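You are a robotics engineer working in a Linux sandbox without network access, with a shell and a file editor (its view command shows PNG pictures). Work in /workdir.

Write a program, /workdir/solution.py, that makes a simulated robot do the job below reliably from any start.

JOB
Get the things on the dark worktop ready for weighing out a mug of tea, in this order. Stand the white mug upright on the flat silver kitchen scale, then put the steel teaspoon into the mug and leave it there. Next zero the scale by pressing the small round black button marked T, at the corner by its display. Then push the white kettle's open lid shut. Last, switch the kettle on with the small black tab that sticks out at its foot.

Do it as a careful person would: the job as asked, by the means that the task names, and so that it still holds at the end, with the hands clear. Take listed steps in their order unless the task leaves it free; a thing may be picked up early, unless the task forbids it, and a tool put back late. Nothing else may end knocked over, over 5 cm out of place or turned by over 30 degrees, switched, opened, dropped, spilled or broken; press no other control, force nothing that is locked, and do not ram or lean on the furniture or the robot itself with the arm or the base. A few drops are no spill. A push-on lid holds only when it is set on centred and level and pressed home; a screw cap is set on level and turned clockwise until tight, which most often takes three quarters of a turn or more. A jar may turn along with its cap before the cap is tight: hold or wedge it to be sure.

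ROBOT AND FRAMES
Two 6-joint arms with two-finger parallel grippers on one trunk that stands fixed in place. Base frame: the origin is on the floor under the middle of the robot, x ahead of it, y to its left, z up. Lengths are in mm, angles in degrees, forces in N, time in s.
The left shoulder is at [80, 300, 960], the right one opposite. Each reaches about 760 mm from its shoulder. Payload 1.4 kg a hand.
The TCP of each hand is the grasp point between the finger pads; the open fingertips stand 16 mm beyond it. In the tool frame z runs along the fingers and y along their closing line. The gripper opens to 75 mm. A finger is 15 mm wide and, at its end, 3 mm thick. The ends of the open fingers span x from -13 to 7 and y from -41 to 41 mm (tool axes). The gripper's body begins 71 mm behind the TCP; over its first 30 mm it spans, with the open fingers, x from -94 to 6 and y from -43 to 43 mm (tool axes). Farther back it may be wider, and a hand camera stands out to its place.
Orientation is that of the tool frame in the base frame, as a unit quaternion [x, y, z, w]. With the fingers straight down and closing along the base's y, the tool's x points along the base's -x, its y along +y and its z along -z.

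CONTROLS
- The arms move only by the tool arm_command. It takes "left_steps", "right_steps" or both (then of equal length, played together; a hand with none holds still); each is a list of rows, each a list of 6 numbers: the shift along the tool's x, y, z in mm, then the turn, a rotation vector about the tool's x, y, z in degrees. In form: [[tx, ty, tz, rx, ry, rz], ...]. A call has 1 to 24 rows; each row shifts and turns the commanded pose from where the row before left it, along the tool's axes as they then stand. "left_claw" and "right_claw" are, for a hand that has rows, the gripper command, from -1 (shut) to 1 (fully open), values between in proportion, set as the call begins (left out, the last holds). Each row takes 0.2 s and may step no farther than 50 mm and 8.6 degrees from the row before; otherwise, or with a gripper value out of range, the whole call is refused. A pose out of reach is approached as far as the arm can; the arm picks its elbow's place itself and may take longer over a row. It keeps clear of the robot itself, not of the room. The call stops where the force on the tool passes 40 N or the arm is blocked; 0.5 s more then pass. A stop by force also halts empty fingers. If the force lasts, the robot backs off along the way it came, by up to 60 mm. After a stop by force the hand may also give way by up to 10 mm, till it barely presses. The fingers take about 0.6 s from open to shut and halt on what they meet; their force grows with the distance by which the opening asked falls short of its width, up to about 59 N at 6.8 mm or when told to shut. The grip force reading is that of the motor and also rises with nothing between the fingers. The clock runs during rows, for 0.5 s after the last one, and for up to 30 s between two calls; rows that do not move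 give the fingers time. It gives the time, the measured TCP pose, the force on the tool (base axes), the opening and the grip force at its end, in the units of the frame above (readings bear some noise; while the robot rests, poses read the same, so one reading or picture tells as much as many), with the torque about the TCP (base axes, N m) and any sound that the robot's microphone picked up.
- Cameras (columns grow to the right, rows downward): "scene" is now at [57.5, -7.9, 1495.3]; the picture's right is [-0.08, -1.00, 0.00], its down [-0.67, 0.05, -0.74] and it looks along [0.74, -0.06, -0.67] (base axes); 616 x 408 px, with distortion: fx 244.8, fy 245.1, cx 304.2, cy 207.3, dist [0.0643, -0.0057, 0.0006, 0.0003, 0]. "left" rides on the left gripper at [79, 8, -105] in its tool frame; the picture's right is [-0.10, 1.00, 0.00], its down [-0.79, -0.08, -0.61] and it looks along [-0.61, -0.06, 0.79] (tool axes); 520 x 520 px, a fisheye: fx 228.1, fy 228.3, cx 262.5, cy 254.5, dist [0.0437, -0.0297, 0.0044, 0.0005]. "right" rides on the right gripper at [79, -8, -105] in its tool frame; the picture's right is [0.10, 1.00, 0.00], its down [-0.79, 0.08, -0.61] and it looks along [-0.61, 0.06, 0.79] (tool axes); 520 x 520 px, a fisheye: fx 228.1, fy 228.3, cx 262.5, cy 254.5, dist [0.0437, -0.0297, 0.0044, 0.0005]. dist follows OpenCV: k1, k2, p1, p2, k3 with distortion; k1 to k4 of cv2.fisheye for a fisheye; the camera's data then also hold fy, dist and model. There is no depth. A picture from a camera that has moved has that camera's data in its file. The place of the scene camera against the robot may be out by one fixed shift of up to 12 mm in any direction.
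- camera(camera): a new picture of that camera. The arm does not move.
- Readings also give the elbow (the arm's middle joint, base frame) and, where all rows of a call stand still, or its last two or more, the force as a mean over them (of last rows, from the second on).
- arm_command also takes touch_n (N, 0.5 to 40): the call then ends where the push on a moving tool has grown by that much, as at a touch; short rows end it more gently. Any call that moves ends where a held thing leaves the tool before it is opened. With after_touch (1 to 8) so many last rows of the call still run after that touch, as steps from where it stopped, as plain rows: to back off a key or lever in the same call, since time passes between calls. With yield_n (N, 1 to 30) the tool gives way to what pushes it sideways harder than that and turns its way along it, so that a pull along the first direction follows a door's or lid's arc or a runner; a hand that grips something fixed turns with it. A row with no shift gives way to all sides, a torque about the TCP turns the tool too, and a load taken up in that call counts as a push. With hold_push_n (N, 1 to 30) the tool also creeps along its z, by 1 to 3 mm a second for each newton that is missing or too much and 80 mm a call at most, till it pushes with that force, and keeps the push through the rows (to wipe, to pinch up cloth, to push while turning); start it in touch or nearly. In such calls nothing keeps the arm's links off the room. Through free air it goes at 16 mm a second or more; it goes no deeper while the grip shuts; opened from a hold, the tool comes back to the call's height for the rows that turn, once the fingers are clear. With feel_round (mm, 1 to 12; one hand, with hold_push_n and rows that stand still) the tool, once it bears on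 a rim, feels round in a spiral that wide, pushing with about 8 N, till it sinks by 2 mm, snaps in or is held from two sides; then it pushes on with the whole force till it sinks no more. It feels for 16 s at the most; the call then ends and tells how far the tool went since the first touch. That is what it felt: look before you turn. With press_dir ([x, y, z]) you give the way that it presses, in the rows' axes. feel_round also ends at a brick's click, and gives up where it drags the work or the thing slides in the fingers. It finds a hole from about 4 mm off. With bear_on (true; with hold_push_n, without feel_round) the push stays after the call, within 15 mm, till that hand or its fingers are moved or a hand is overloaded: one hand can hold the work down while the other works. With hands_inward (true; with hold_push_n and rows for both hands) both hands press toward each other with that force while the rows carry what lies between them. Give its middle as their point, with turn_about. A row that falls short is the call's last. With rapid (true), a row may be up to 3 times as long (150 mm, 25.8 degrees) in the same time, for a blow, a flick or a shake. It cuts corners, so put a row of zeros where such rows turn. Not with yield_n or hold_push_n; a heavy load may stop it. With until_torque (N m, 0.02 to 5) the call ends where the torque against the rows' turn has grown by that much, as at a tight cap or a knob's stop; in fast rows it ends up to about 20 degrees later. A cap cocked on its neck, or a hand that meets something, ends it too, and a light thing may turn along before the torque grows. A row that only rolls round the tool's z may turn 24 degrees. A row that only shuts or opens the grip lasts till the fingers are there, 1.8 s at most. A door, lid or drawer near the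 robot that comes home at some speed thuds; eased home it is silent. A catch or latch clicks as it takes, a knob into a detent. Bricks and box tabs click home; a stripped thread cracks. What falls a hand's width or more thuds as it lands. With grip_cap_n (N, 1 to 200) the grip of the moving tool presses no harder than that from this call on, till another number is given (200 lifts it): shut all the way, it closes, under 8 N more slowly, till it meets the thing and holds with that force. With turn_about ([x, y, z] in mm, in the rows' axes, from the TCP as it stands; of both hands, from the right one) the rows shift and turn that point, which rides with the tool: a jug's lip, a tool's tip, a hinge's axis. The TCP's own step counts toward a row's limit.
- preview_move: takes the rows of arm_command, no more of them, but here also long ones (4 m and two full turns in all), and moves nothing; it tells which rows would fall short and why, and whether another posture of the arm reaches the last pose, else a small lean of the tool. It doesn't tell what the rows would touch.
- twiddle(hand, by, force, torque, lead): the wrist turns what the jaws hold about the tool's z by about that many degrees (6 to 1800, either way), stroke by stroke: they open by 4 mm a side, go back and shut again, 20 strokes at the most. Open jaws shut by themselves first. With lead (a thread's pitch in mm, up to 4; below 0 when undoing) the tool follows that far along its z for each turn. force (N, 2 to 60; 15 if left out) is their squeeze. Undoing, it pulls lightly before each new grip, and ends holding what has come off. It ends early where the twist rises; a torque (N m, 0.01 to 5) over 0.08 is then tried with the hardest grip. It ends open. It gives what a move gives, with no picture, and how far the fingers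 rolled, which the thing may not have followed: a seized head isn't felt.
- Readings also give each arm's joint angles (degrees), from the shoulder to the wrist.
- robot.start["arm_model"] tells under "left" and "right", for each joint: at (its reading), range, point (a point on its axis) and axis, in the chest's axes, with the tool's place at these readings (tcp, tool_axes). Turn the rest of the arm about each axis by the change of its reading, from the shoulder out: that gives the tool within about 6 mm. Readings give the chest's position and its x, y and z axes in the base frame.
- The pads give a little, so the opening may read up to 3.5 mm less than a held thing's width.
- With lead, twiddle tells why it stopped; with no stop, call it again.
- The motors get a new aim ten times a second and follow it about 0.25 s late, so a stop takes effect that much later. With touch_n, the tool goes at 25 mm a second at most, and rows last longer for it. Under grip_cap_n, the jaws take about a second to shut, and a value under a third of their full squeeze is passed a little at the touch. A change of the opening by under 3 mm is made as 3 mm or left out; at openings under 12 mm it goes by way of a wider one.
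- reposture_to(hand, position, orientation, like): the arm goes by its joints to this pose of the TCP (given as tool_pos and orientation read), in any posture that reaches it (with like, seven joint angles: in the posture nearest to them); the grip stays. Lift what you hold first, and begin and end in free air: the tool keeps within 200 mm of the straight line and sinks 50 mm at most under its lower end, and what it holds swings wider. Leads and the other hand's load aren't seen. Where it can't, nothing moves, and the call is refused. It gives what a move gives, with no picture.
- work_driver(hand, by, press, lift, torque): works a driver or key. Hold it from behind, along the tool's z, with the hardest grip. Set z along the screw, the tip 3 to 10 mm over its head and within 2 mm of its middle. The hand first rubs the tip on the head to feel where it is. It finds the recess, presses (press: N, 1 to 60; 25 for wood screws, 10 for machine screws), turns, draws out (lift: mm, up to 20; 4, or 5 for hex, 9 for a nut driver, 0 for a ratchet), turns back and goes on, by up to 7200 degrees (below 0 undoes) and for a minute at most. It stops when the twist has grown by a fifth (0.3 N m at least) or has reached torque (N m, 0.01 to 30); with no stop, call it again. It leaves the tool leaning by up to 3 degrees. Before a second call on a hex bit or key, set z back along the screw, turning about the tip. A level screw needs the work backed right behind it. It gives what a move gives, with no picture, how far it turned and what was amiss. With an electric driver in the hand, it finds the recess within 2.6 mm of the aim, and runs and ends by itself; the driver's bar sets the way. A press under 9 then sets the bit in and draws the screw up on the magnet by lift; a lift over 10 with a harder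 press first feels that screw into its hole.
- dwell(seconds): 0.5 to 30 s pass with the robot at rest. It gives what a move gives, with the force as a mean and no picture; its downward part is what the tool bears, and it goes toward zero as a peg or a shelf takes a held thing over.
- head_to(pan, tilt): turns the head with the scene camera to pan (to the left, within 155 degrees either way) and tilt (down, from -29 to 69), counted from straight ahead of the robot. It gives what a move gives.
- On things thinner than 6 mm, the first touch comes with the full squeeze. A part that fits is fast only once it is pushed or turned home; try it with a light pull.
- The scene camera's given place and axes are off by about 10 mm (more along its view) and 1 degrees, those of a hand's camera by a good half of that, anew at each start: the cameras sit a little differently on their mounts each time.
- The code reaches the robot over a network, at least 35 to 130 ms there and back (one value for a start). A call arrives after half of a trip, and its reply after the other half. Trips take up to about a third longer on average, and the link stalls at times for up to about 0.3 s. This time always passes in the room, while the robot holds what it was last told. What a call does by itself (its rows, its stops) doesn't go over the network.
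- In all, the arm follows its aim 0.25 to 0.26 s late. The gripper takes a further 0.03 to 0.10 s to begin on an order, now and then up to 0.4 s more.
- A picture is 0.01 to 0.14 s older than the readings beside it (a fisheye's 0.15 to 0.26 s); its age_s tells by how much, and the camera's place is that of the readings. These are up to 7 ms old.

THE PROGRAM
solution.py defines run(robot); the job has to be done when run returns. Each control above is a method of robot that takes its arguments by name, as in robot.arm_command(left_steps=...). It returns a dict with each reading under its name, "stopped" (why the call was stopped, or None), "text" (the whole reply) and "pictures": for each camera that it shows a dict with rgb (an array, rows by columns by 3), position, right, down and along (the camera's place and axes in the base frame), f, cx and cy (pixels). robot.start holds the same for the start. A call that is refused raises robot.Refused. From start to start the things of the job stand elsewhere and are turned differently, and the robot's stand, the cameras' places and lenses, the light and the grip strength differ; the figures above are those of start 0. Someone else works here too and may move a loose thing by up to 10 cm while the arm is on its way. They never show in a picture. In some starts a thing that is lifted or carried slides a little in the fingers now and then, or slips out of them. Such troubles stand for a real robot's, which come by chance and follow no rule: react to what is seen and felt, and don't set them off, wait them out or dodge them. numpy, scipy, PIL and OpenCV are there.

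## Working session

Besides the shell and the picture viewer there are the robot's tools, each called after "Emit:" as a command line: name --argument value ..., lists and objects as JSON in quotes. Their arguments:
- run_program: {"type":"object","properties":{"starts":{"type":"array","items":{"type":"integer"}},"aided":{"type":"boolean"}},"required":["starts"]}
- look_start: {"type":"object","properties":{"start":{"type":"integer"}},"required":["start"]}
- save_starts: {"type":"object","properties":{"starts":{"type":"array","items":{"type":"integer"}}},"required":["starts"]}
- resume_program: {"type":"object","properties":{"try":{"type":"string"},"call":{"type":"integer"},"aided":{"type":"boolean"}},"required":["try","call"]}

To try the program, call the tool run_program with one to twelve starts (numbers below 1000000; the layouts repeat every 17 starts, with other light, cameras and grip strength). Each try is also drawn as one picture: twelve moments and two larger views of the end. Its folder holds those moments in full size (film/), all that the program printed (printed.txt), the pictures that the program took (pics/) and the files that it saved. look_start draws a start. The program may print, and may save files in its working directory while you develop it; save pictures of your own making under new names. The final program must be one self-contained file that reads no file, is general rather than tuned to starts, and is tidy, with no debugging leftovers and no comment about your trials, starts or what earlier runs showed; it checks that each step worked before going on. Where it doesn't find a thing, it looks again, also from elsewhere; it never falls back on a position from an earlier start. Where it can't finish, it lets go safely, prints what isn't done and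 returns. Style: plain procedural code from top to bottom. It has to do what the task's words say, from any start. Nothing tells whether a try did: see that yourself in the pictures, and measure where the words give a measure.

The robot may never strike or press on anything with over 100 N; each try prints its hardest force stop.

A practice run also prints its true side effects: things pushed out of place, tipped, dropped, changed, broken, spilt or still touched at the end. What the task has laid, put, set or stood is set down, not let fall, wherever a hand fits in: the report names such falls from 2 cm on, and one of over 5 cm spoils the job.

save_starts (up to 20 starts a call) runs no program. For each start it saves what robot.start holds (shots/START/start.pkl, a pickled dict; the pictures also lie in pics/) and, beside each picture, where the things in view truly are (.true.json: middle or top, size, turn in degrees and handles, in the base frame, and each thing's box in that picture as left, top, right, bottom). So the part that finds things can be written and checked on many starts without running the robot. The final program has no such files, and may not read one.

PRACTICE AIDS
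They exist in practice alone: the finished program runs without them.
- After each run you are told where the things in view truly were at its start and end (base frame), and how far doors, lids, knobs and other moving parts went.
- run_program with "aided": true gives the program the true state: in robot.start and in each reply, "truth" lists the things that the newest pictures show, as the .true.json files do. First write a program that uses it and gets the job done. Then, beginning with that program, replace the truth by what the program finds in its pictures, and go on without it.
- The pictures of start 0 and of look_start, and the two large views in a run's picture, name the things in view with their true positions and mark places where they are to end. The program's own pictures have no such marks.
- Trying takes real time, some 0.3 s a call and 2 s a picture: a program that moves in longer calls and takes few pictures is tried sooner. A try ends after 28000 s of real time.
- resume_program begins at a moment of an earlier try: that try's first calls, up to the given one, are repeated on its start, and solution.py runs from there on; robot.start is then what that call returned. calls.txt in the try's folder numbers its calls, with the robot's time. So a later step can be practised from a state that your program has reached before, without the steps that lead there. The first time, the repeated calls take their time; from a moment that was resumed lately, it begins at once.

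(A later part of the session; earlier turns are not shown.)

```bash
cd /workdir; cat dev/build.sh; sh dev/build.sh final; wc -l solution.py; sed -n 1,420p solution.py
```

```text
cd /workdir; if [ "$1" = final ]; then cat dev/p[1-9].py > solution.py; else cat dev/p[1-9].py dev/debug.py > solution.py; fi; python3 -m py_compile solution.py && wc -l solution.py
1492 solution.py
1492 solution.py
"""Gets a mug, a teaspoon, a kitchen scale and a kettle ready for weighing out tea.

The hand cameras survey the worktop, whose speckle ties all pictures into one map and shows
where each hand truly is. Every step looks again from close by, acts, and checks its result.
Poses are 4x4 matrices in the base frame; lengths are in mm and angles in degrees.
"""

from types import SimpleNamespace

import cv2
import numpy as np
from scipy.optimize import least_squares
from scipy.spatial import ConvexHull
from scipy.spatial.distance import cdist
from scipy.spatial.transform import Rotation

X, Y, UP = np.eye(3)
SIDE = {"left": 1, "right": -1}
WORKTOP = np.array([[350.0, -640.0], [880.0, 420.0]])  # the corners of the area that is searched

# The robot.
FULL_OPENING = 75.0
FINGERTIP = np.array([7.0, 0.0, 16.0])  # in the tool frame
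JOINT_LOW = np.array([-100, -80, 39.5, -85, -82, -114])
JOINT_HIGH = np.array([100, 110, 160, 85, 82, 114])
WRIST_STOPS = np.array([86.5, 86.5, 116.5])
JOINT_STIFFNESS = np.array([80.0, 80, 80, 10, 10, 10])  # N m a radian

# The things, each in its own frame: x points to the mug's and the kettle's handle and to the spoon's bowl.
MUG_RADIUS, MUG_HEIGHT, MUG_FLOOR, MUG_WALL = 39.0, 95.0, 7.0, 4.0
MUG_SHAPE = ((37.0, 6.0), (39.5, 96.5))  # radius and height at both ends of the white body
MUG_HANDLE = np.array([[49, 82], [55, 81.5], [61, 79], [67, 72], [71, 63],  # radius and height along its middle
                       [71.5, 54], [69, 45.5], [64.5, 37], [59.5, 30.5], [53, 24]])
KETTLE_SHAPE = ((78.5, 32.0), (70.0, 125.0))
HINGE, TAB_YAW, GAUGE_YAW = np.array([62.0, 0, 215]), -60.0, -102.5
SCALE_HALF, SCALE_HEIGHT = np.array([85.0, 110.0]), 18.0
PAN, BUTTON, DISPLAY = np.array([[0.0, 18, 0], [55, -86, 3], [-2, -86, 0]])
SPOON_TIP = np.array([70.0, 0.0, 7.0])


class Stuck(Exception):
    """A step cannot be finished."""


# ---------------------------------------------------------------- geometry

def unit(v):
    return v / np.linalg.norm(v, axis=-1, keepdims=True)


def heading(degrees):
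    a = np.radians(degrees)
    return np.stack([np.cos(a), np.sin(a), 0 * a], -1)


def bearing(v):
    return np.degrees(np.arctan2(v[..., 1], v[..., 0]))


def wrap(degrees):
    return (degrees + 180) % 360 - 180


def shift(offset):
    offset = np.asarray(offset, float)
    pose = np.zeros(offset.shape[:-1] + (4, 4)) + np.eye(4)
    pose[..., :3, 3] = offset
    return pose


def turn(axis, degrees):
    """Turn about one of the axes X, Y and UP."""
    a, k = np.radians(degrees), axis.argmax()
    i, j = (k + 1) % 3, (k + 2) % 3
    pose = np.zeros(np.shape(a) + (4, 4)) + np.eye(4)
    pose[..., i, i] = pose[..., j, j] = np.cos(a)
    pose[..., j, i], pose[..., i, j] = np.sin(a), -np.sin(a)
    return pose


def frame(position, axes):
    pose = shift(position)
    pose[..., :3, :3] = axes
    return pose


def origin(pose):
    return pose[..., :3, 3]


def invert(pose):
    return np.linalg.inv(pose)


def apply(pose, points):
    moved = np.atleast_2d(points) @ pose[..., :3, :3].swapaxes(-1, -2) + pose[..., None, :3, 3]
    return moved[..., 0, :] if np.ndim(points) == 1 else moved


def nudge(pose, change):
    """Shift a pose by change[:3] and turn it about its own origin by change[3:], both in base axes."""
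    axes = Rotation.from_rotvec(change[..., 3:], degrees=True).as_matrix() @ pose[..., :3, :3]
    return frame(origin(pose) + change[..., :3], axes)


def gap(a, b):
    """The nudge that takes pose a to pose b."""
    twist = Rotation.from_matrix(b[..., :3, :3] @ a[..., :3, :3].swapaxes(-1, -2))
    return np.concatenate([origin(b) - origin(a), twist.as_rotvec(degrees=True)], -1)


def stands(pose):
    return pose[2, 2] > np.cos(np.radians(6))


def combinations(*choices):
    """Every combination of the choices, as one array for each of them."""
    return [column.ravel().astype(float) for column in np.meshgrid(*choices, indexing="ij")]


def grid(low, high, step, z):
    x, y = np.meshgrid(np.arange(low[0], high[0], step), np.arange(low[1], high[1], step), indexing="ij")
    return np.dstack([x, y, np.full(x.shape, float(z))])


def around(point, radius, step):
    """Points on a level square about a point, as a list."""
    return point + grid([-radius] * 2, [radius + step / 2] * 2, step, 0).reshape(-1, 3)


def pointing(yaw, tilt):
    """Fingers leaning from straight down by tilt toward yaw, and closing on a level line."""
    return turn(UP, yaw) @ turn(Y, 180 - np.asarray(tilt))


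# ---------------------------------------------------------------- the arms

def shoulder(hand):
    return np.array([60.0, 300.0 * SIDE[hand], 960.0])


def pose_of(hand, joints):
    """The tool's pose at these joint angles."""
    j = np.moveaxis(joints, -1, 0)
    return (shift(shoulder(hand)) @ turn(UP, j[0]) @ shift(20 * X) @ turn(Y, j[1]) @ shift(264 * UP)
            @ turn(Y, j[2] - 13.76) @ shift(252.2 * UP) @ turn(Y, j[3] + 13.76) @ shift(74 * UP)
            @ turn(X, -j[4]) @ turn(UP, j[5]) @ shift([44.1, 0, 166.3]))


def joints_of(hand, pose):
    """The joint angles, with the elbow up, that give the tool this pose."""
    x, z = pose[..., :3, 0], pose[..., :3, 2]
    wrist = origin(pose) - 166.3 * z - 44.1 * x - shoulder(hand)
    azimuth = bearing(wrist)
    out, across = heading(azimuth), heading(azimuth + 90)
    pitch = np.arctan2((z * out).sum(-1), z[..., 2]) % (2 * np.pi)
    swing_axis = out * np.cos(pitch)[..., None] - UP * np.sin(pitch)[..., None]
    swing = np.arcsin(np.clip((z * across).sum(-1), -1, 1))
    roll = np.arctan2((np.cross(swing_axis, x) * z).sum(-1), (swing_axis * x).sum(-1))
    far, high = (wrist * out).sum(-1) - 74 * np.sin(pitch) - 20, wrist[..., 2] - 74 * np.cos(pitch)
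    bend = np.arccos(np.clip((far ** 2 + high ** 2 - 264 ** 2 - 252.2 ** 2) / (2 * 264 * 252.2), -1, 1))
    lift = np.arctan2(far, high) - np.arctan2(252.2 * np.sin(bend), 264 + 252.2 * np.cos(bend))
    elbow = bend + np.radians(13.76)
    return np.degrees(np.stack([np.radians(azimuth), lift, elbow, pitch - lift - elbow, swing, roll], -1))


def read_pose(job, hand):
    return frame(job.reply[hand + "_tool_pos"], Rotation.from_quat(job.reply[hand + "_orientation"]).as_matrix())


def true_pose(job, hand):
    """The readings, corrected by the joints' offsets and by what the last picture showed."""
    return nudge(pose_of(hand, joints_of(hand, read_pose(job, hand)) + job.bias[hand]), job.drift[hand])


def as_read(job, hand, pose):
    """What the readings would be with the hand truly at this pose."""
    return pose_of(hand, joints_of(hand, nudge(pose, -job.drift[hand])) - job.bias[hand])


def braced(hand, poses, point, force):
    """The aims at which the soft joints keep these poses while a point of the tool exerts a force."""
    joints = joints_of(hand, poses)
    levers = apply(pose_of(hand, joints[..., None, :] + np.eye(6)), point) - apply(poses, point)[..., None, :]
    torques = levers @ force / np.radians(1000)
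    return pose_of(hand, joints + np.degrees(torques / JOINT_STIFFNESS))


def opening(job, hand):
    return job.reply[hand + "_width"]


def holding(job, hand):
    return 0.5 < opening(job, hand) < 18


# ---------------------------------------------------------------- pictures and the map

def blur(image, sigma):
    return cv2.GaussianBlur(image, (0, 0), sigma)


def project(view, points, place=None):
    """The columns and rows at which points show in a view."""
    place = view["place"] if place is None else place
    c = (points - origin(place)) @ place[:3, :3]
    r, k = np.hypot(c[..., 0], c[..., 1]) + 1e-9, view["dist"]
    if view["model"] == "fisheye":
        a = np.arctan2(r, c[..., 2])
        q = np.minimum(a, 1.3) ** 2
        a = a * (1 + q * (k[0] + q * (k[1] + q * (k[2] + q * k[3]))))
        x, y = c[..., 0] * a / r, c[..., 1] * a / r
    else:
        z = np.maximum(c[..., 2], r / 2)
        x, y = c[..., 0] / z, c[..., 1] / z
        q = x * x + y * y
        g = 1 + q * (k[0] + q * (k[1] + q * k[4]))
        x, y = (x * g + 2 * k[2] * x * y + k[3] * (q + 2 * x * x), y * g + 2 * k[3] * x * y + k[2] * (q + 2 * y * y))
    return np.stack([view["f"] * x + view["cx"], view["fy"] * y + view["cy"]], -1)


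def pixels(image, at, outside=0.0):
    flat = np.float32(at).reshape(-1, at.shape[-2], 2)
    parts = [cv2.remap(image, flat[i:i + 30000], None, cv2.INTER_LINEAR, borderValue=(outside,) * 4)
             for i in range(0, len(flat), 30000)]
    return np.concatenate(parts).reshape(at.shape[:-1] + image.shape[2:])


def shade(view, points, layer="log"):
    """Log brightness (or another layer) at points in space; NaN where the picture doesn't show them."""
    return pixels(view[layer], project(view, points), np.nan)


def sharpness(view, points):
    """The weight of a view for spots on the worktop, which falls as its pixels there grow coarse."""
    to = points - origin(view["place"])
    far = np.linalg.norm(to, axis=-1)
    return np.minimum(1.5 * view["f"] / far * np.sqrt(np.abs(to[..., 2]) / far), 1.3) ** 4


def sharpest(views, point):
    return sorted(views, key=lambda view: -sharpness(view, point))[:3]


def grain(image):
    """The direction of the edge at each pixel, as a doubled angle, less that of its neighbourhood."""
    g = np.nan_to_num(cv2.Sobel(image, cv2.CV_32F, 1, 0) + 1j * cv2.Sobel(image, cv2.CV_32F, 0, 1))
    g = g * g / (np.abs(g) ** 2 + 0.3)
    g = np.float32(np.dstack([g.real, g.imag]))
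    return blur(g, 0.5) - blur(g, 9)


def new_view(picture, hand, tool, width):
    """A picture with its camera's place, and with the hand's own parts blanked out."""
    axes = np.column_stack([picture["right"], picture["down"], picture["along"]])
    place = frame(picture["position"], Rotation.from_matrix(axes).as_matrix())
    view = dict(picture, hand=hand, place=place, given=place)
    rgb = np.float32(picture["rgb"])
    blank = np.zeros(rgb.shape[:2], np.float32)
    if hand:
        view["joints"], view["mount"] = joints_of(hand, tool), invert(tool) @ place
        rows, columns = np.indices(blank.shape)
        blank[np.hypot(columns - blank.shape[1] / 2, rows - blank.shape[0] / 2) > 0.485 * len(blank)] = 1
        w = width / 2
        part = np.array([[12, w - 7, 24], [12, w + 10, 22], [12, w + 39, -62], [12, 76, -62], [12, 76, -90],
                         [12, 55, -140], [12, 0, -140], [12, 0, -50], [-40, max(w - 12, 0), -50]])
        for sign in (1, -1):
            cv2.fillPoly(blank, [np.int32(project(view, part * [1, sign, 1], view["mount"]))], 1)
    blank[blank > 0] = np.nan
    view["grey"] = rgb.mean(2)
    view["log"] = blur(np.log(view["grey"] + 4), 0.6) + blank
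    view["blue"] = blur(np.log((rgb[..., 2] + 6) / (rgb[..., 0] + 6)), 1.0) + blank
    view["grain"] = grain(view["log"]) + blank[..., None]
    return view


def camera_mount(views):
    """Where the camera truly sits on the hand, from the outline of the open fingers."""
    brightest = blur(np.log(np.max([view["grey"] for view in views], 0) + 4), 0.6)
    z, end = np.linspace(14, -24, 16), np.linspace(37.5, 39.5, 6)
    outer = np.column_stack([0 * z + 7, np.interp(z, [-48, -11, 16], [60, 44.5, 40]), z])
    inner = np.column_stack([np.interp(z, [-35, 0, 16], [-38.5, -16, -4]), 0 * z + 37.5, z])
    points = np.vstack([outer, inner, np.column_stack([0 * end + 7, end, 0 * end + 15.7])])
    outward = np.repeat([Y, -Y, 1.5 * UP], [16, 16, 6], 0)
    points, outward = (np.vstack([part, part * [1, -1, 1]]) for part in (points, outward))
    view, offset = views[0], np.zeros(3)
    for count, step, reach in ((12, 2.0, 2.0), (5, 0.8, 1.2), (5, 0.25, 1.0)):
        offsets = offset + step * np.column_stack(combinations(*[np.arange(-count, count + 1)] * 3))
        outside, inside = (pixels(brightest, project(view, points + side * outward - offsets[:, None], view["mount"]))
                           for side in (reach, -reach))
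        offset = offsets[np.minimum(outside - inside, 1).mean(1).argmax()]
    return shift(offset) @ view["mount"]


def find_features(view, top):
    """Speckles of the worktop, found in the picture as it would look from straight above."""
    eye = origin(view["place"])
    step, half = (1.5, 450) if view["hand"] else (2.0, 600)
    points = grid((330, eye[1] - half), (880, eye[1] + half), step, top)
    image = shade(view, points)
    valid = np.isfinite(image) & (np.linalg.norm(points - eye, axis=2) < max(3.3 * (eye[2] - top), 300))
    image = np.nan_to_num(image, nan=np.nanmedian(view["log"]))
    image = np.uint8(np.clip(128 + 130 * (image - blur(image, 25 / step)), 0, 255))
    sift = cv2.SIFT_create(2500, contrastThreshold=0.02)
    spots = {k.pt: k for k in sift.detect(image, cv2.erode(np.uint8(valid), np.ones((9, 9))))}
    spots = [cv2.KeyPoint(*k.pt, k.size, 0, k.response, k.octave) for k in spots.values() if 3 < k.size * step < 25]
    spots, view["looks"] = sift.compute(image, spots)
    cells = np.array([(k.pt[1] - 0.25, k.pt[0] - 0.25, 0) for k in spots]).reshape(-1, 3)
    view["rays"] = unit(points[0, 0] + step * cells - eye) @ view["place"][:3, :3]


def on_plane(place, rays, z):
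    along = rays @ place[:3, :3].T
    return origin(place) + along * (z - place[2, 3]) / np.minimum(along[:, 2:], -0.02)


def shared_rays(a, b, top):
    """The rays along which two views see the same speckles, or None."""
    if min(len(a["rays"]), len(b["rays"])) < 20:
        return None
    pa, pb = (on_plane(view["place"], view["rays"], top)[:, :2] for view in (a, b))
    alike = cv2.BFMatcher().knnMatch(a["looks"], b["looks"], 2, mask=np.uint8(cdist(pa, pb) < 150), compactResult=True)
    clear = [m[0] for m in alike if len(m) == 2 and m[0].distance < 0.8 * m[1].distance]
    pairs = np.array([(m.queryIdx, m.trainIdx) for m in clear])
    if len(pairs) < 20:
        return None
    homography, good = cv2.findHomography(pa[pairs[:, 0]], pb[pairs[:, 1]], cv2.RANSAC, 2.5)
    if homography is None or good.sum() < 16:
        return None
    pairs = pairs[good.ravel() > 0][::1 + good.sum() // 200]
    return a["rays"][pairs[:, 0]], b["rays"][pairs[:, 1]]


def mismatch(place_a, place_b, rays_a, rays_b, top):
    """By how many pixels, roughly, each pair of rays fails to meet on the worktop."""
    a, b = on_plane(place_a, rays_a, top), on_plane(place_b, rays_b, top)
    to_a, to_b = a - origin(place_a), b - origin(place_b)
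    far_a, far_b = (np.linalg.norm(to, axis=1, keepdims=True) for to in (to_a, to_b))
    sight = np.where(far_a > far_b, to_a / far_a, to_b / far_b)
    return (a - b - sight * ((a - b) * sight).sum(1, keepdims=True)) * 400 / np.hypot(far_a, far_b)


def build_map(job, views):
    """Fits the views' places, the worktop's height and the joints' offsets; outlines the worktop."""
    links = []
    for i, view in enumerate(views):
        find_features(view, job.top)
        links += [(i, j, rays) for j in range(i) if (rays := shared_rays(view, views[j], job.top))]
    if len(links) < len(views):
        return False
    places = np.array([view["place"] for view in views])
    members = {hand: [i for i, view in enumerate(views) if view["hand"] == hand] for hand in (*SIDE, None)}

    def unpack(x):
        return job.top + x[0], dict(zip(SIDE, x[1:13].reshape(2, 6))), nudge(places, x[13:].reshape(-1, 6))

    def errors(x):
        top, bias, fitted = unpack(x)
        out = [mismatch(fitted[i], fitted[j], *rays, top) for i, j, rays in links]
        out = [e / (1 + e * e) ** 0.25 for e in out]
        out += [gap(views[i]["given"], fitted[i]) / [10, 10, 10, 1, 1, 1] for i in members[None]]
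        for hand in SIDE:
            tools = pose_of(hand, np.array([views[i]["joints"] for i in members[hand]]) + bias[hand])
            out.append(gap(tools, fitted[members[hand]] @ invert(job.mount[hand])) / [2, 2, 2, 0.5, 0.5, 0.5])
            out.append(bias[hand] / [1, 1.5, 1.5, 4, 3, 3])
        return np.concatenate([e.ravel() for e in out])

    job.top, job.bias, fitted = unpack(least_squares(errors, np.zeros(13 + 6 * len(views)), max_nfev=30, ftol=1e-6).x)
    for view, place in zip(views, fitted):
        view["place"] = place
    bare = [on_plane(fitted[i], rays[0], job.top)[np.abs(mismatch(fitted[i], fitted[j], *rays, job.top)).max(1) < 1.5]
            for i, j, rays in links]
    job.keys, job.edges = views, ConvexHull(np.vstack(bare)[:, :2]).equations
    return True


def inland(job, points):
    """How far points lie inside the worktop's outline."""
    return -(points[..., :2] @ job.edges[:, :2].T + job.edges[:, 2]).max(-1)


def off_scale(job, points):
    """How far points lie outside the scale's outline."""
    return (np.abs(apply(invert(job.scale), points))[..., :2] - SCALE_HALF).max(-1)


def resting(job, points):
    """Points brought to the height of what lies under them: the scale or the worktop."""
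    return points * [1, 1, 0] + UP * (job.top + SCALE_HEIGHT * (off_scale(job, points) < 0))[..., None]


def locate(job, view):
    """Corrects a view's place by the speckles it shares with the map."""
    find_features(view, job.top)
    keys = sorted(job.keys, key=lambda key: np.linalg.norm(origin(key["place"]) - origin(view["place"])))[:4]
    links = [(key["place"], rays) for key in keys if (rays := shared_rays(view, key, job.top))]
    if sum(len(rays[0]) for _, rays in links) < 40:
        return False

    def errors(change):
        place = nudge(view["place"], change)
        return np.concatenate([mismatch(place, other, *rays, job.top).ravel() for other, rays in links]
                              + [change / [5, 5, 5, 1.5, 1.5, 1.5]])

    view["place"] = nudge(view["place"], least_squares(errors, np.zeros(6), loss="soft_l1").x)
    return True


def look(job, hand):
    """A picture from a hand (or, with None, the head) at rest, placed in the map if there is one."""
    job.reply = job.robot.dwell(seconds=0.6)
    picture = job.robot.camera(camera=hand or "scene")["pictures"][hand or "scene"]
    if not hand:
        view = new_view(picture, None, None, 0)
        if job.keys:
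            view["place"] = job.keys[0]["place"]
        return view
    view = new_view(picture, hand, read_pose(job, hand), opening(job, hand))
    if job.keys:
        view["place"] = true_pose(job, hand) @ job.mount[hand]
```

```bash
cd /workdir; sed -n 420,800p solution.py
```

```text
        view["place"] = true_pose(job, hand) @ job.mount[hand]
        if locate(job, view):
            seen = view["place"] @ invert(job.mount[hand])
            job.drift[hand] = gap(pose_of(hand, view["joints"] + job.bias[hand]), seen)
    return view


# ---------------------------------------------------------------- finding the things

def nearness(view, points):
    return np.minimum(1, 300 / np.linalg.norm(points - origin(view["place"]), axis=-1)) ** 2


def contrast(view, points, outward):
    """How much brighter it is inside an outline than outside, from -1 to 1; NaN where unseen."""
    return np.tanh((shade(view, points - outward) - shade(view, points + outward)) / 0.5)


def along_edge(view, points, ahead):
    """How well the picture's edges at points run toward the points ahead."""
    at = project(view, points)
    way = (project(view, ahead) - at) @ [1, 1j]
    way = -way * way / (np.abs(way) ** 2 + 1e-9)
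    g = pixels(view["grain"], at, np.nan)
    return g[..., 0] * way.real + g[..., 1] * way.imag


def round_score(views, poses, shape, reach, rim):
    """How well a white, round body with these (radius, height) ends, and maybe a rim, fits at each pose."""
    (r0, z0), (r1, z1) = shape
    side, arc = np.linspace(0.05, 0.95, 8), np.linspace(-0.85, 0.85, 10)
    level = np.r_[side, side, 0 * arc, [1] * 20 * rim][:, None]
    rise = np.r_[0 * side, 0 * side, -np.cos(arc * 1.5), np.tile(np.cos(arc * 1.5), 2 * rim)][:, None]
    total, weight, axes = 0, 0, poses[:, :3, :3].swapaxes(1, 2)
    for view in views:
        to, near = apply(invert(poses), origin(view["place"])), nearness(view, origin(poses))
        far = np.hypot(to[:, :1], to[:, 1:2])
        edge = np.degrees(np.arccos(r0 / np.maximum(far, r0)))
        body, rims = [edge + 0 * side, -edge + 0 * side, edge * arc], [180 + edge * arc, edge * arc]
        angles = bearing(to)[:, None] + np.hstack(body + rims * rim)
        radial = heading(angles)
        points = apply(poses, radial * (r0 + (r1 - r0) * level) + UP * (z0 + (z1 - z0) * level))
        fit = along_edge(view, points, points + np.where(rise == 0, UP, heading(angles + 90)) @ axes)
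        outward = unit(radial + UP * rise) @ axes * np.maximum(reach, far / 230)[..., None]
        fit[:, :36] += contrast(view, points[:, :36], outward[:, :36])
        total, weight = total + near * np.nan_to_num(fit).mean(1), weight + near
    return total / weight


def find_round(views, poses, shape, rim):
    """The score and the pose of the best fit of a round body, refined from the three best of these poses."""
    found = []
    score = round_score(views, poses, shape, 5.0, rim)
    for _ in range(3):
        pose = poses[score.argmax()]
        score[np.linalg.norm(origin(poses) - origin(pose), axis=1) < 30] = -1
        for step, reach in ((2.0, 3.0), (0.5, 1.5)):
            near = shift(around(0 * UP, 4 * step, step)) @ pose
            pose = near[round_score(views, near, shape, reach, rim).argmax()]
        found.append((round_score(views, pose[None], shape, 3.0, rim)[0], pose))
    return max(found, key=lambda entry: entry[0])


def fit_tipped_mug(views, feet):
    """The score and the pose of the best fit of a mug that leans on something or lies on its side."""
    rough, found, middle = [], [], shift(MUG_HEIGHT / 2 * UP)
    for tilt, yaw in zip(*combinations((12, 24, 90), np.arange(0, 360, 30))):
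        poses = shift(feet + MUG_RADIUS * np.sin(np.radians(tilt)) * UP) @ turn(UP, yaw) @ turn(Y, tilt)
        score = round_score(views, poses, MUG_SHAPE, 6.0, 1)
        rough.append((score.max(), poses[score.argmax()]))
    changes = np.column_stack(combinations(*[(-1, 0, 1)] * 5, 0))
    for _, pose in sorted(rough, key=lambda entry: -entry[0])[:6]:
        for step in (4, 4, 3, 2, 2, 1, 1):
            poses = pose @ middle @ nudge(np.eye(4), step * changes) @ invert(middle)
            score = round_score(views, poses, MUG_SHAPE, 2.0 + step, 1)
            pose = poses[score.argmax()]
        found.append((score.max(), pose))
    return max(found, key=lambda entry: entry[0])


def seen_from(pose, views):
    """The views, with their places given in the frame of a thing."""
    return [dict(view, place=invert(pose) @ view["place"]) for view in views]


def swung(view, yaws, profile):
    """A bar with a (radius, height) profile, at each yaw about a thing: its points, its way, and the way across it."""
    points = heading(yaws)[:, None] * profile[:, :1] + UP * profile[:, 1:]
    way = unit(np.gradient(points, axis=1))
    return points, way, unit(np.cross(way, points - origin(view["place"])))


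def fit_mug_handle(views, pose, before):
    """The mug's pose, turned about its axis till its handle fits.

    A handle that no view shows is taken to be where the mug would hide it, near to where it was before.
    """
    yaws = np.arange(0, 360, 3.0)
    turned = 180 if before is None else np.abs(wrap(yaws - bearing((invert(pose) @ before)[:3, 0])))
    total = 0.4 * np.maximum(1 - turned / 90, 0 * yaws)
    for view in seen_from(pose, views):
        points, way, across = swung(view, yaws, MUG_HANDLE)
        body = shade(view, 25 * heading(yaws) + 40 * UP)
        if np.isfinite(body).any():
            half = across * np.hypot(4.5, 5.4 * (across * heading(yaws + 90)[:, None]).sum(-1, keepdims=True))
            edges = [along_edge(view, edge, edge + way) for edge in (points + half, points - half)]
            dark = np.clip((np.nanmedian(body) - shade(view, points) - 0.5) / 0.4, 0, 1)
            sight = points + np.arange(10, 130, 12)[:, None, None, None] * unit(origin(view["place"]) - points)
            hidden = ((np.hypot(sight[..., 0], sight[..., 1]) < MUG_RADIUS) & (sight[..., 2] < MUG_HEIGHT)).any(0)
            score = np.nan_to_num(np.minimum(*edges) + np.mean(edges, 0) - 0.1 - 0.25 * dark)
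            total = total + nearness(view, 0 * UP) * np.where(hidden, 0, score).mean(1)
    return pose @ turn(UP, yaws[total.argmax()])


def find_mug(job, views, low, high):
    """The mug's pose. One that doesn't plainly stand may have tipped, with its foot toward where that was before."""
    feet = resting(job, grid(low, high, 6.0, 0).reshape(-1, 3))
    feet = feet[(inland(job, feet) > -40) & (np.linalg.norm((feet - origin(job.kettle))[:, :2], axis=1) > 115)]
    score, pose = find_round(views, shift(feet), MUG_SHAPE, 1)
    if score < 0.47 and job.mug is not None:
        better, tipped = fit_tipped_mug(views, feet[::2])
        if better > max(score + 0.15, 0.47) and not stands(tipped):
            flipped = tipped @ shift((MUG_SHAPE[0][1] + MUG_SHAPE[1][1]) * UP) @ turn(X, 180)
            ends = [end for end in (tipped, flipped) if end[2, 2] > -0.5]
            score, pose = better, min(ends, key=lambda end: np.linalg.norm((origin(end) - origin(job.mug))[:2]))
    return fit_mug_handle(views, pose, job.mug) if score > 0.26 else None


def find_kettle(job, views, low, high):
    """The kettle's pose; its handle shows roughly, and its water gauge finely, how it is turned."""
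    score, pose = find_round(views, shift(grid(low, high, 7.0, job.top).reshape(-1, 3)), KETTLE_SHAPE, 0)
    yaws, total = np.arange(0, 360, 0.5), 0
    upright = [[127, z] for z in range(175, 80, -15)]
    handle = np.array([[85, 196], [100, 196], [115, 190], *upright, [115, 62], [100, 58]])
    gauge = np.linspace([76, 60], [68, 150], 8)
    for view in seen_from(pose, views):
        points, _, across = swung(view, yaws, handle)
        darker = (shade(view, points + 18 * across) + shade(view, points - 18 * across)) / 2 - shade(view, points)
        fit = np.nan_to_num(np.tanh(darker / 0.7)).mean(1)
        facing = heading(yaws + GAUGE_YAW) @ unit(origin(view["place"])) > 0.4
        for side in (1, -1):
            points = swung(view, yaws + GAUGE_YAW + 9.5 * side, gauge)[0]
            inward = -2.5 * side * heading(yaws + GAUGE_YAW + 90)[:, None]
            fit += facing * np.nan_to_num(contrast(view, points, inward)).mean(1)
        total = total + nearness(view, 0 * UP) * fit
    return pose @ turn(UP, yaws[total.argmax()]) if score > 0.45 else None


def find_button(views, guess, within):
    """The score and the middle of the best fit of the round black button."""
    ring, spots = heading(np.arange(0, 360, 15.0)), around(guess, within, 0.7)
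    rims = spots[:, None] + 10 * ring - UP
    score = -np.mean([np.nan_to_num(contrast(view, rims, 2 * ring)).mean(1) for view in views], 0)
    return score.max(), spots[score >= score.max() - 0.02].mean(0)


def find_scale(job, views, low, high):
    """The pose of the scale's top: a plain bright oblong with a black button at one corner."""
    z, low, high = job.top + SCALE_HEIGHT, np.maximum(low - 130, WORKTOP[0]), np.minimum(high + 130, WORKTOP[1])
    points = grid(low, high, 4.0, z)
    layers = np.array([np.where(sharpness(view, points) > 0.002, shade(view, points), np.nan) for view in views])
    layers -= np.array([np.nanmedian(view["log"]) for view in views])[:, None, None]
    mean = np.float32(np.nansum(layers, 0) / np.maximum(np.isfinite(layers).sum(0), 1))
    plain = np.clip(mean / 0.4, -1, 1) - 2 * np.clip(np.sqrt(blur((mean - blur(mean, 1.5)) ** 2, 1)) / 0.08, 0, 1)
    cells, rough = grid((-168, -168), (169, 169), 4.0, 0), []
    for yaw in range(0, 180, 5):
        out = (np.abs(apply(turn(UP, -yaw), cells))[..., :2] - SCALE_HALF).max(2)
        inside, ring = (out < -5) & (out > -40), (out > 5) & (out < 25)
        score = cv2.filter2D(plain, -1, np.float32(inside / inside.sum() - ring / ring.sum()))
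        rough.append((score.max(), *points.reshape(-1, 3)[score.argmax(), :2], yaw))
    _, x, y, yaw = max(rough)
    return fit_scale(sharpest(views, np.array([x, y, z])), shift([x, y, z]) @ turn(UP, yaw))


def scale_score(views, poses, reach):
    """How well the scale's bright outline fits at each pose."""
    along = np.linspace(-0.8, 0.8, 16)[:, None]
    edge = np.vstack([along * way + sign * out for sign in (-1, 1) for way, out in ((X, Y), (Y, X))])
    points = apply(poses, edge * [*SCALE_HALF, 0])
    outward = reach * np.trunc(edge) @ poses[..., :3, :3].swapaxes(-1, -2)
    return np.mean([np.nan_to_num(contrast(view, points, outward)).mean(-1) for view in views], 0)


def fit_scale(views, pose):
    """Refines a rough pose of the scale, whose button tells which way round it stands."""
    for step in (4.0, 1.5, 0.5):
        x, y, yaw = combinations(*[np.arange(-3, 4) * step] * 3)
        poses = pose @ shift(np.column_stack([x, y, 0 * x])) @ turn(UP, yaw / 2)
        pose = poses[scale_score(views, poses, 1 + step).argmax()]
    ends = [(*find_button(views, apply(end, BUTTON), 12), end) for end in pose @ turn(UP, np.array([0, 180]))]
    score, button, pose = max(ends, key=lambda end: end[0])
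    return shift(button - apply(pose, BUTTON)) @ pose if min(score, scale_score(views, pose, 3.0)) > 0.25 else None


def spoon_shape(overturned=False):
    """The spoon as it lies, bowl toward +x: points on its middle line, and its half width at each."""
    along = [-68, -55, -40, -20, 0, 15, 24, 30, 38, 47, 58, 66]
    s = np.r_[np.linspace(-67, 21, 24), np.linspace(27, 66, 12)]
    height = np.interp(s, along, [2, 1.5, 3, 7.5, 11.5, 13.5, 12.5, 11, 9, 9.5, 10, 11])
    half = np.interp(s, along, [4, 4, 4, 3, 2.5, 2.5, 3.5, 10.5, 14, 14.5, 12, 6.5])
    return np.column_stack([s, 0 * s, 15.5 - 0.06 * s - height if overturned else height]), Y * half[:, None]


def spoon_score(views, poses, overturned):
    """The spoon shows by its outline, a handle brighter than the worktop, and a grey, glinting bowl."""
    middle, half = spoon_shape(overturned)
    total, weight = 0, 0.05
    for view in views:
        edges = [along_edge(view, apply(poses, edge), apply(poses, edge + 0.3 * np.gradient(edge, axis=0)))
                 for edge in (middle + half, middle - half)]
        at = project(view, apply(poses, np.vstack([middle, middle + half + 5 * Y, middle - half - 5 * Y])))
        on, one, other = np.split(pixels(view["log"], at, np.nan), 3, 1)
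        blue, blue_one, blue_other = np.split(pixels(view["blue"], at, np.nan), 3, 1)
        cues = np.array([*edges, np.tanh((on - np.maximum(one, other)) / 0.5),
                         np.tanh(np.abs(np.gradient(on, axis=1)) / 0.15),
                         np.tanh((2 * blue - blue_one - blue_other) / 0.4)])
        w = sharpness(view, origin(poses))[:, None] * np.isfinite(cues)
        total, weight = total + w * np.nan_to_num(cues), weight + w
    one, other, ridge, glint, grey = (total / weight).reshape(5, len(poses), 3, 12).mean(3)
    edges = (one + other) / 2
    weakest = np.sort(np.hstack([one, other]), 1)[:, :2].mean(1)
    return (edges[:, :2].mean(1) + edges[:, 2] + 0.55 * weakest
            + 0.3 * ridge[:, :2].mean(1) + 0.4 * glint[:, 2] + 0.25 * grey[:, 2])


def spoon_candidates(views, low, high, z, overturned):
    """Rough poses, best first, at which something like the spoon lies on a level at height z."""
    step, margin = 2.0, 36
    middle, half = spoon_shape(overturned)
    layers = []
    for height in (2.5, 7.0, 11.5, 16.0):
        points = grid(low - margin * step, high + margin * step, step, z + height)
        total, weight = 0, 0.05
        for view in views:
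            image = shade(view, points) + shade(view, points, "blue")
            w = np.float32(sharpness(view, points) * np.isfinite(image))[..., None]
            plain = np.nan_to_num(image, nan=np.nanmedian(view["log"]))
            ridge = np.tanh(2 * (blur(plain, 0.7) - blur(plain, 4)))
            total, weight = total + w * np.dstack([blur(grain(image), 0.7), ridge]), weight + w
        layers.append(total / weight)
    points = points[margin:-margin, margin:-margin] * [1, 1, 0] + z * UP
    spots = np.vstack([middle[:24], middle[24:] + 0.6 * half[24:], middle[24:] - 0.6 * half[24:]])
    best, best_yaw = np.full(points.shape[:2], -1.0), np.zeros(points.shape[:2])
    for yaw in np.arange(0, 360, 4.0):
        cues = [layer @ np.float32([np.cos(np.radians(2 * yaw)), -np.sin(np.radians(2 * yaw)), 1]) for layer in layers]
        sums = np.zeros((4,) + best.shape, np.float32)
        for n, (x, y, height) in enumerate(apply(turn(UP, yaw), spots)):
            i, j, k = round(x / step) + margin, round(y / step) + margin, min(int(height / 4.6), 3)
            sums[n // 12] += (cues[k] if n < 24 else layers[k][..., 2])[i:i + best.shape[0], j:j + best.shape[1]]
        score = (sums[:2].min(0) + sums[:2].mean(0) + sums[2:].mean(0)) / 36
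        best_yaw[score > best] = yaw
        best = np.maximum(best, score)
    peaks = best == cv2.dilate(best, np.ones((5, 5)))
    return (shift(points) @ turn(UP, best_yaw))[peaks][np.argsort(-best[peaks])]


def fit_spoon(views, pose, overturned, tipped=False):
    """The score and pose of the best fit near a pose; a spoon that may be tipped is also raised, rolled and pitched."""
    views, few, more = sharpest(views, origin(pose)), range(-1, 2), range(-2, 3)
    if tipped:
        changes = np.column_stack(combinations(*[few] * 6)) * [2, 1.2, 1.5, 10, 1.5, 1]
    else:
        changes = np.column_stack(combinations(more, more, 0, 0, 0, more)) * [3, 1.5, 0, 0, 0, 1.5]
    for size in (1, 1, 1, 0.5) if tipped else (1, 0.4):
        poses = pose @ shift(7 * UP) @ nudge(np.eye(4), size * changes) @ shift(-7 * UP)
        score = spoon_score(views, poses, overturned)
        pose = poses[score.argmax()]
    return score.max(), pose


def spoon_matches(job, views, low, high):
    """Scores and level poses, best first, of the spots where the spoon may lie.

    It may lie either way up, on the worktop or across the scale's edge. That edge itself
    looks much like a handle, so a fit that runs along it counts for less.
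    """
    middle, fits = spoon_shape()[0][::5], []
    for overturned, across in zip(*combinations((False, True), (False, True))):
        poses = spoon_candidates(views, low, high, job.top + across * SCALE_HEIGHT / 2, overturned)
        points = apply(poses, middle)
        least, most = off_scale(job, points).min(1), off_scale(job, points).max(1)
        possible = (least < 0) & (most > 0) & (most - least > 40) if across else least > 0
        possible &= (inland(job, points).min(1) > -30) & (clearance(job, points, ("spoon", "top", "scale")) > -12)
        level = [fit_spoon(views, pose, overturned) for pose in poses[possible][:15 if across else 40]]
        for _, pose in sorted(level, key=lambda fit: -fit[0])[:3]:
            score, pose = fit_spoon(views, pose, overturned, tipped=True)
            fits.append((score - 0.3 * (np.abs(off_scale(job, apply(pose, middle))) < 14).mean(), pose))
    matches = []
    for score, pose in sorted(fits, key=lambda fit: -fit[0]):
        pose = shift(resting(job, apply(pose, [-25, 0, 7]))) @ turn(UP, bearing(pose[:3, 0])) @ shift(25 * X)
        if all(np.linalg.norm(origin(pose) - origin(other)) > 40 for _, other in matches):
            matches.append((score, pose))
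    return matches or [(0, None)]


# ---------------------------------------------------------------- checking the results

def scale_has_moved(job, views):
    """Whether the scale's outline fits far better somewhere else than where it was."""
    offsets = around(0 * UP, 110, 5.0)
    score = scale_score(views, shift(offsets) @ job.scale, 5.0)
    return score.max() > 1.5 * score[np.linalg.norm(offsets, axis=1) < 12].max() + 0.05


def mug_is_on_pan(job):
    return stands(job.mug) and np.linalg.norm(origin(job.mug) - apply(job.scale, PAN)) < 30


def spoon_is_in_mug(job, views):
    """Whether one thin rod, leaning on the rim, shows in the views both against the mug's inside and above it."""
    yaw, reach, lean, askew = combinations(np.arange(0, 360, 3), (26, 29, 32, 35), (0.15, 0.3, 0.45, 0.6),
                                           np.linspace(-0.3, 0.3, 5))
    way = (UP + lean[:, None] * heading(yaw) + askew[:, None] * heading(yaw + 90))[:, None]
    rod = reach[:, None, None] * heading(yaw)[:, None] + way * np.linspace(-36, 36, 25)[:, None]
    points = origin(job.mug) + MUG_HEIGHT * UP + rod
    total, count = 0, 6
    for view in views:
        sight = origin(view["place"]) - points
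        across = unit(np.cross(way, sight))
        inside = np.linalg.norm(rod - sight * rod[..., 2:] / sight[..., 2:], axis=-1) < MUG_RADIUS - MUG_WALL - 2
        on = np.array([shade(view, points + side * across) for side in (-1.5, 0, 1.5)])
        beside = np.array([shade(view, points + side * across) for side in (-6, 6)])
        ridge = np.tanh(np.maximum(beside.min(0) - on.min(0), on.max(0) - beside.max(0)) / 0.2)
        edges = [along_edge(view, points + side * across, points + side * across + way) for side in (2.5, -2.5)]
        parts = np.array([inside, ~inside & (rod[..., 2] > 0)])
        total = total + (parts * np.nan_to_num([ridge, np.minimum(*edges) + np.mean(edges, 0)])).sum(-1)
        count = count + parts.sum(-1)
    return (total / count).sum(0).max() > 0.48


def display_reads_zero(job, view):
    """Matches the display against a drawn '0 g'."""
    ring, share = heading(np.arange(0, 360, 15.0)), np.linspace(0, 1, 8)[:, None]
    strokes = np.vstack([[-9.4, 2.4, 0] + ring * [4.3, 6.8, 0], [9.4, 1, 0] + ring * [4.3, 4.8, 0],
                         [13.6, 6, 0] - share * [0, 12, 0], [5, -8.5, 0] + share * [7, 0, 0]])
    cells = grid((-27, -10), (27.5, 10.5), 1.0, 0)
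    ink = np.exp(-cdist(cells.reshape(-1, 3), strokes).min(1) ** 2 / 5).reshape(cells.shape[:2])
    seen = shade(view, apply(job.scale @ shift(DISPLAY), grid((-33, -15), (33.5, 15.5), 1.0, 0)))
    return cv2.matchTemplate(-np.nan_to_num(seen), np.float32(ink), cv2.TM_CCOEFF_NORMED).max() > 0.6


def lid_stands_open(job, view):
    """Whether the black lid shows anywhere over the kettle, darker by far than its body."""
    spots = np.array([[-r, y, 5] for r in (45, 60, 75, 90) for y in (-20, 0, 20)])
    points = apply(job.kettle @ shift(HINGE) @ turn(Y, np.arange(36, 97, 6.0)), spots)
    return (shade(view, points) < np.nanmedian(view["log"]) - 0.7).mean(1).max() > 0.6


def lamp_is_lit(job, view):
    """Whether the blue lamp shines at the kettle's switch."""
    blue = shade(view, apply(job.kettle, around(112 * heading(TAB_YAW) + 36 * UP, 22, 1.5)), "blue")
    return (blue > np.nanmedian(view["blue"]) + 0.5).mean() > 0.03


# ---------------------------------------------------------------- moving

FAST, GENTLE, SLOW = (35.0, 7.0), (14.0, 3.0), (5.0, 1.5)  # mm and degrees a row
STILL = [[0.0] * 6]
SHARES = np.linspace(0, 1, 25)[:, None]
NO_LOAD = (FINGERTIP, 0 * UP)


def hand_points(width):
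    """Points on the fingers (their tips first), the gripper's body, the wrist and the camera, in the tool frame."""
    w = width / 2
    half = np.array([[7, w + 3, 16], [-4, w + 3, 16], [7, w + 11, -20], [-30, w + 9, -20], [7, w + 25, -50],
                     [-55, w + 25, -45], [-100, w + 10, -58], [6, 60, -78], [-45, 60, -78], [-94, 55, -78], [6, 0, -78],
                     [-94, 40, -110], [-10, 30, -150], [-80, 30, -150], [-10, 30, -220], [-80, 30, -220],
                     [45, 12, -124], [86, 20, -106], [100, 20, -121], [86, 20, -136]])
    return np.stack([half, half * [1, -1, 1]], 1).reshape(-1, 3)


def posts(pose, parts):
    """Upright cylinders (x, y, top, radius), given as (distance, yaw, radius, height) about a thing that may lean."""
    lean = np.hypot(*pose[:2, 2])
    return [(*apply(pose, out * heading(yaw) + height * UP) + lean * radius * UP, radius)
            for out, yaw, radius, height in parts]


def clearance(job, points, ignore=()):
    """The least distance from each set of points to the worktop and to what stands on it."""
```

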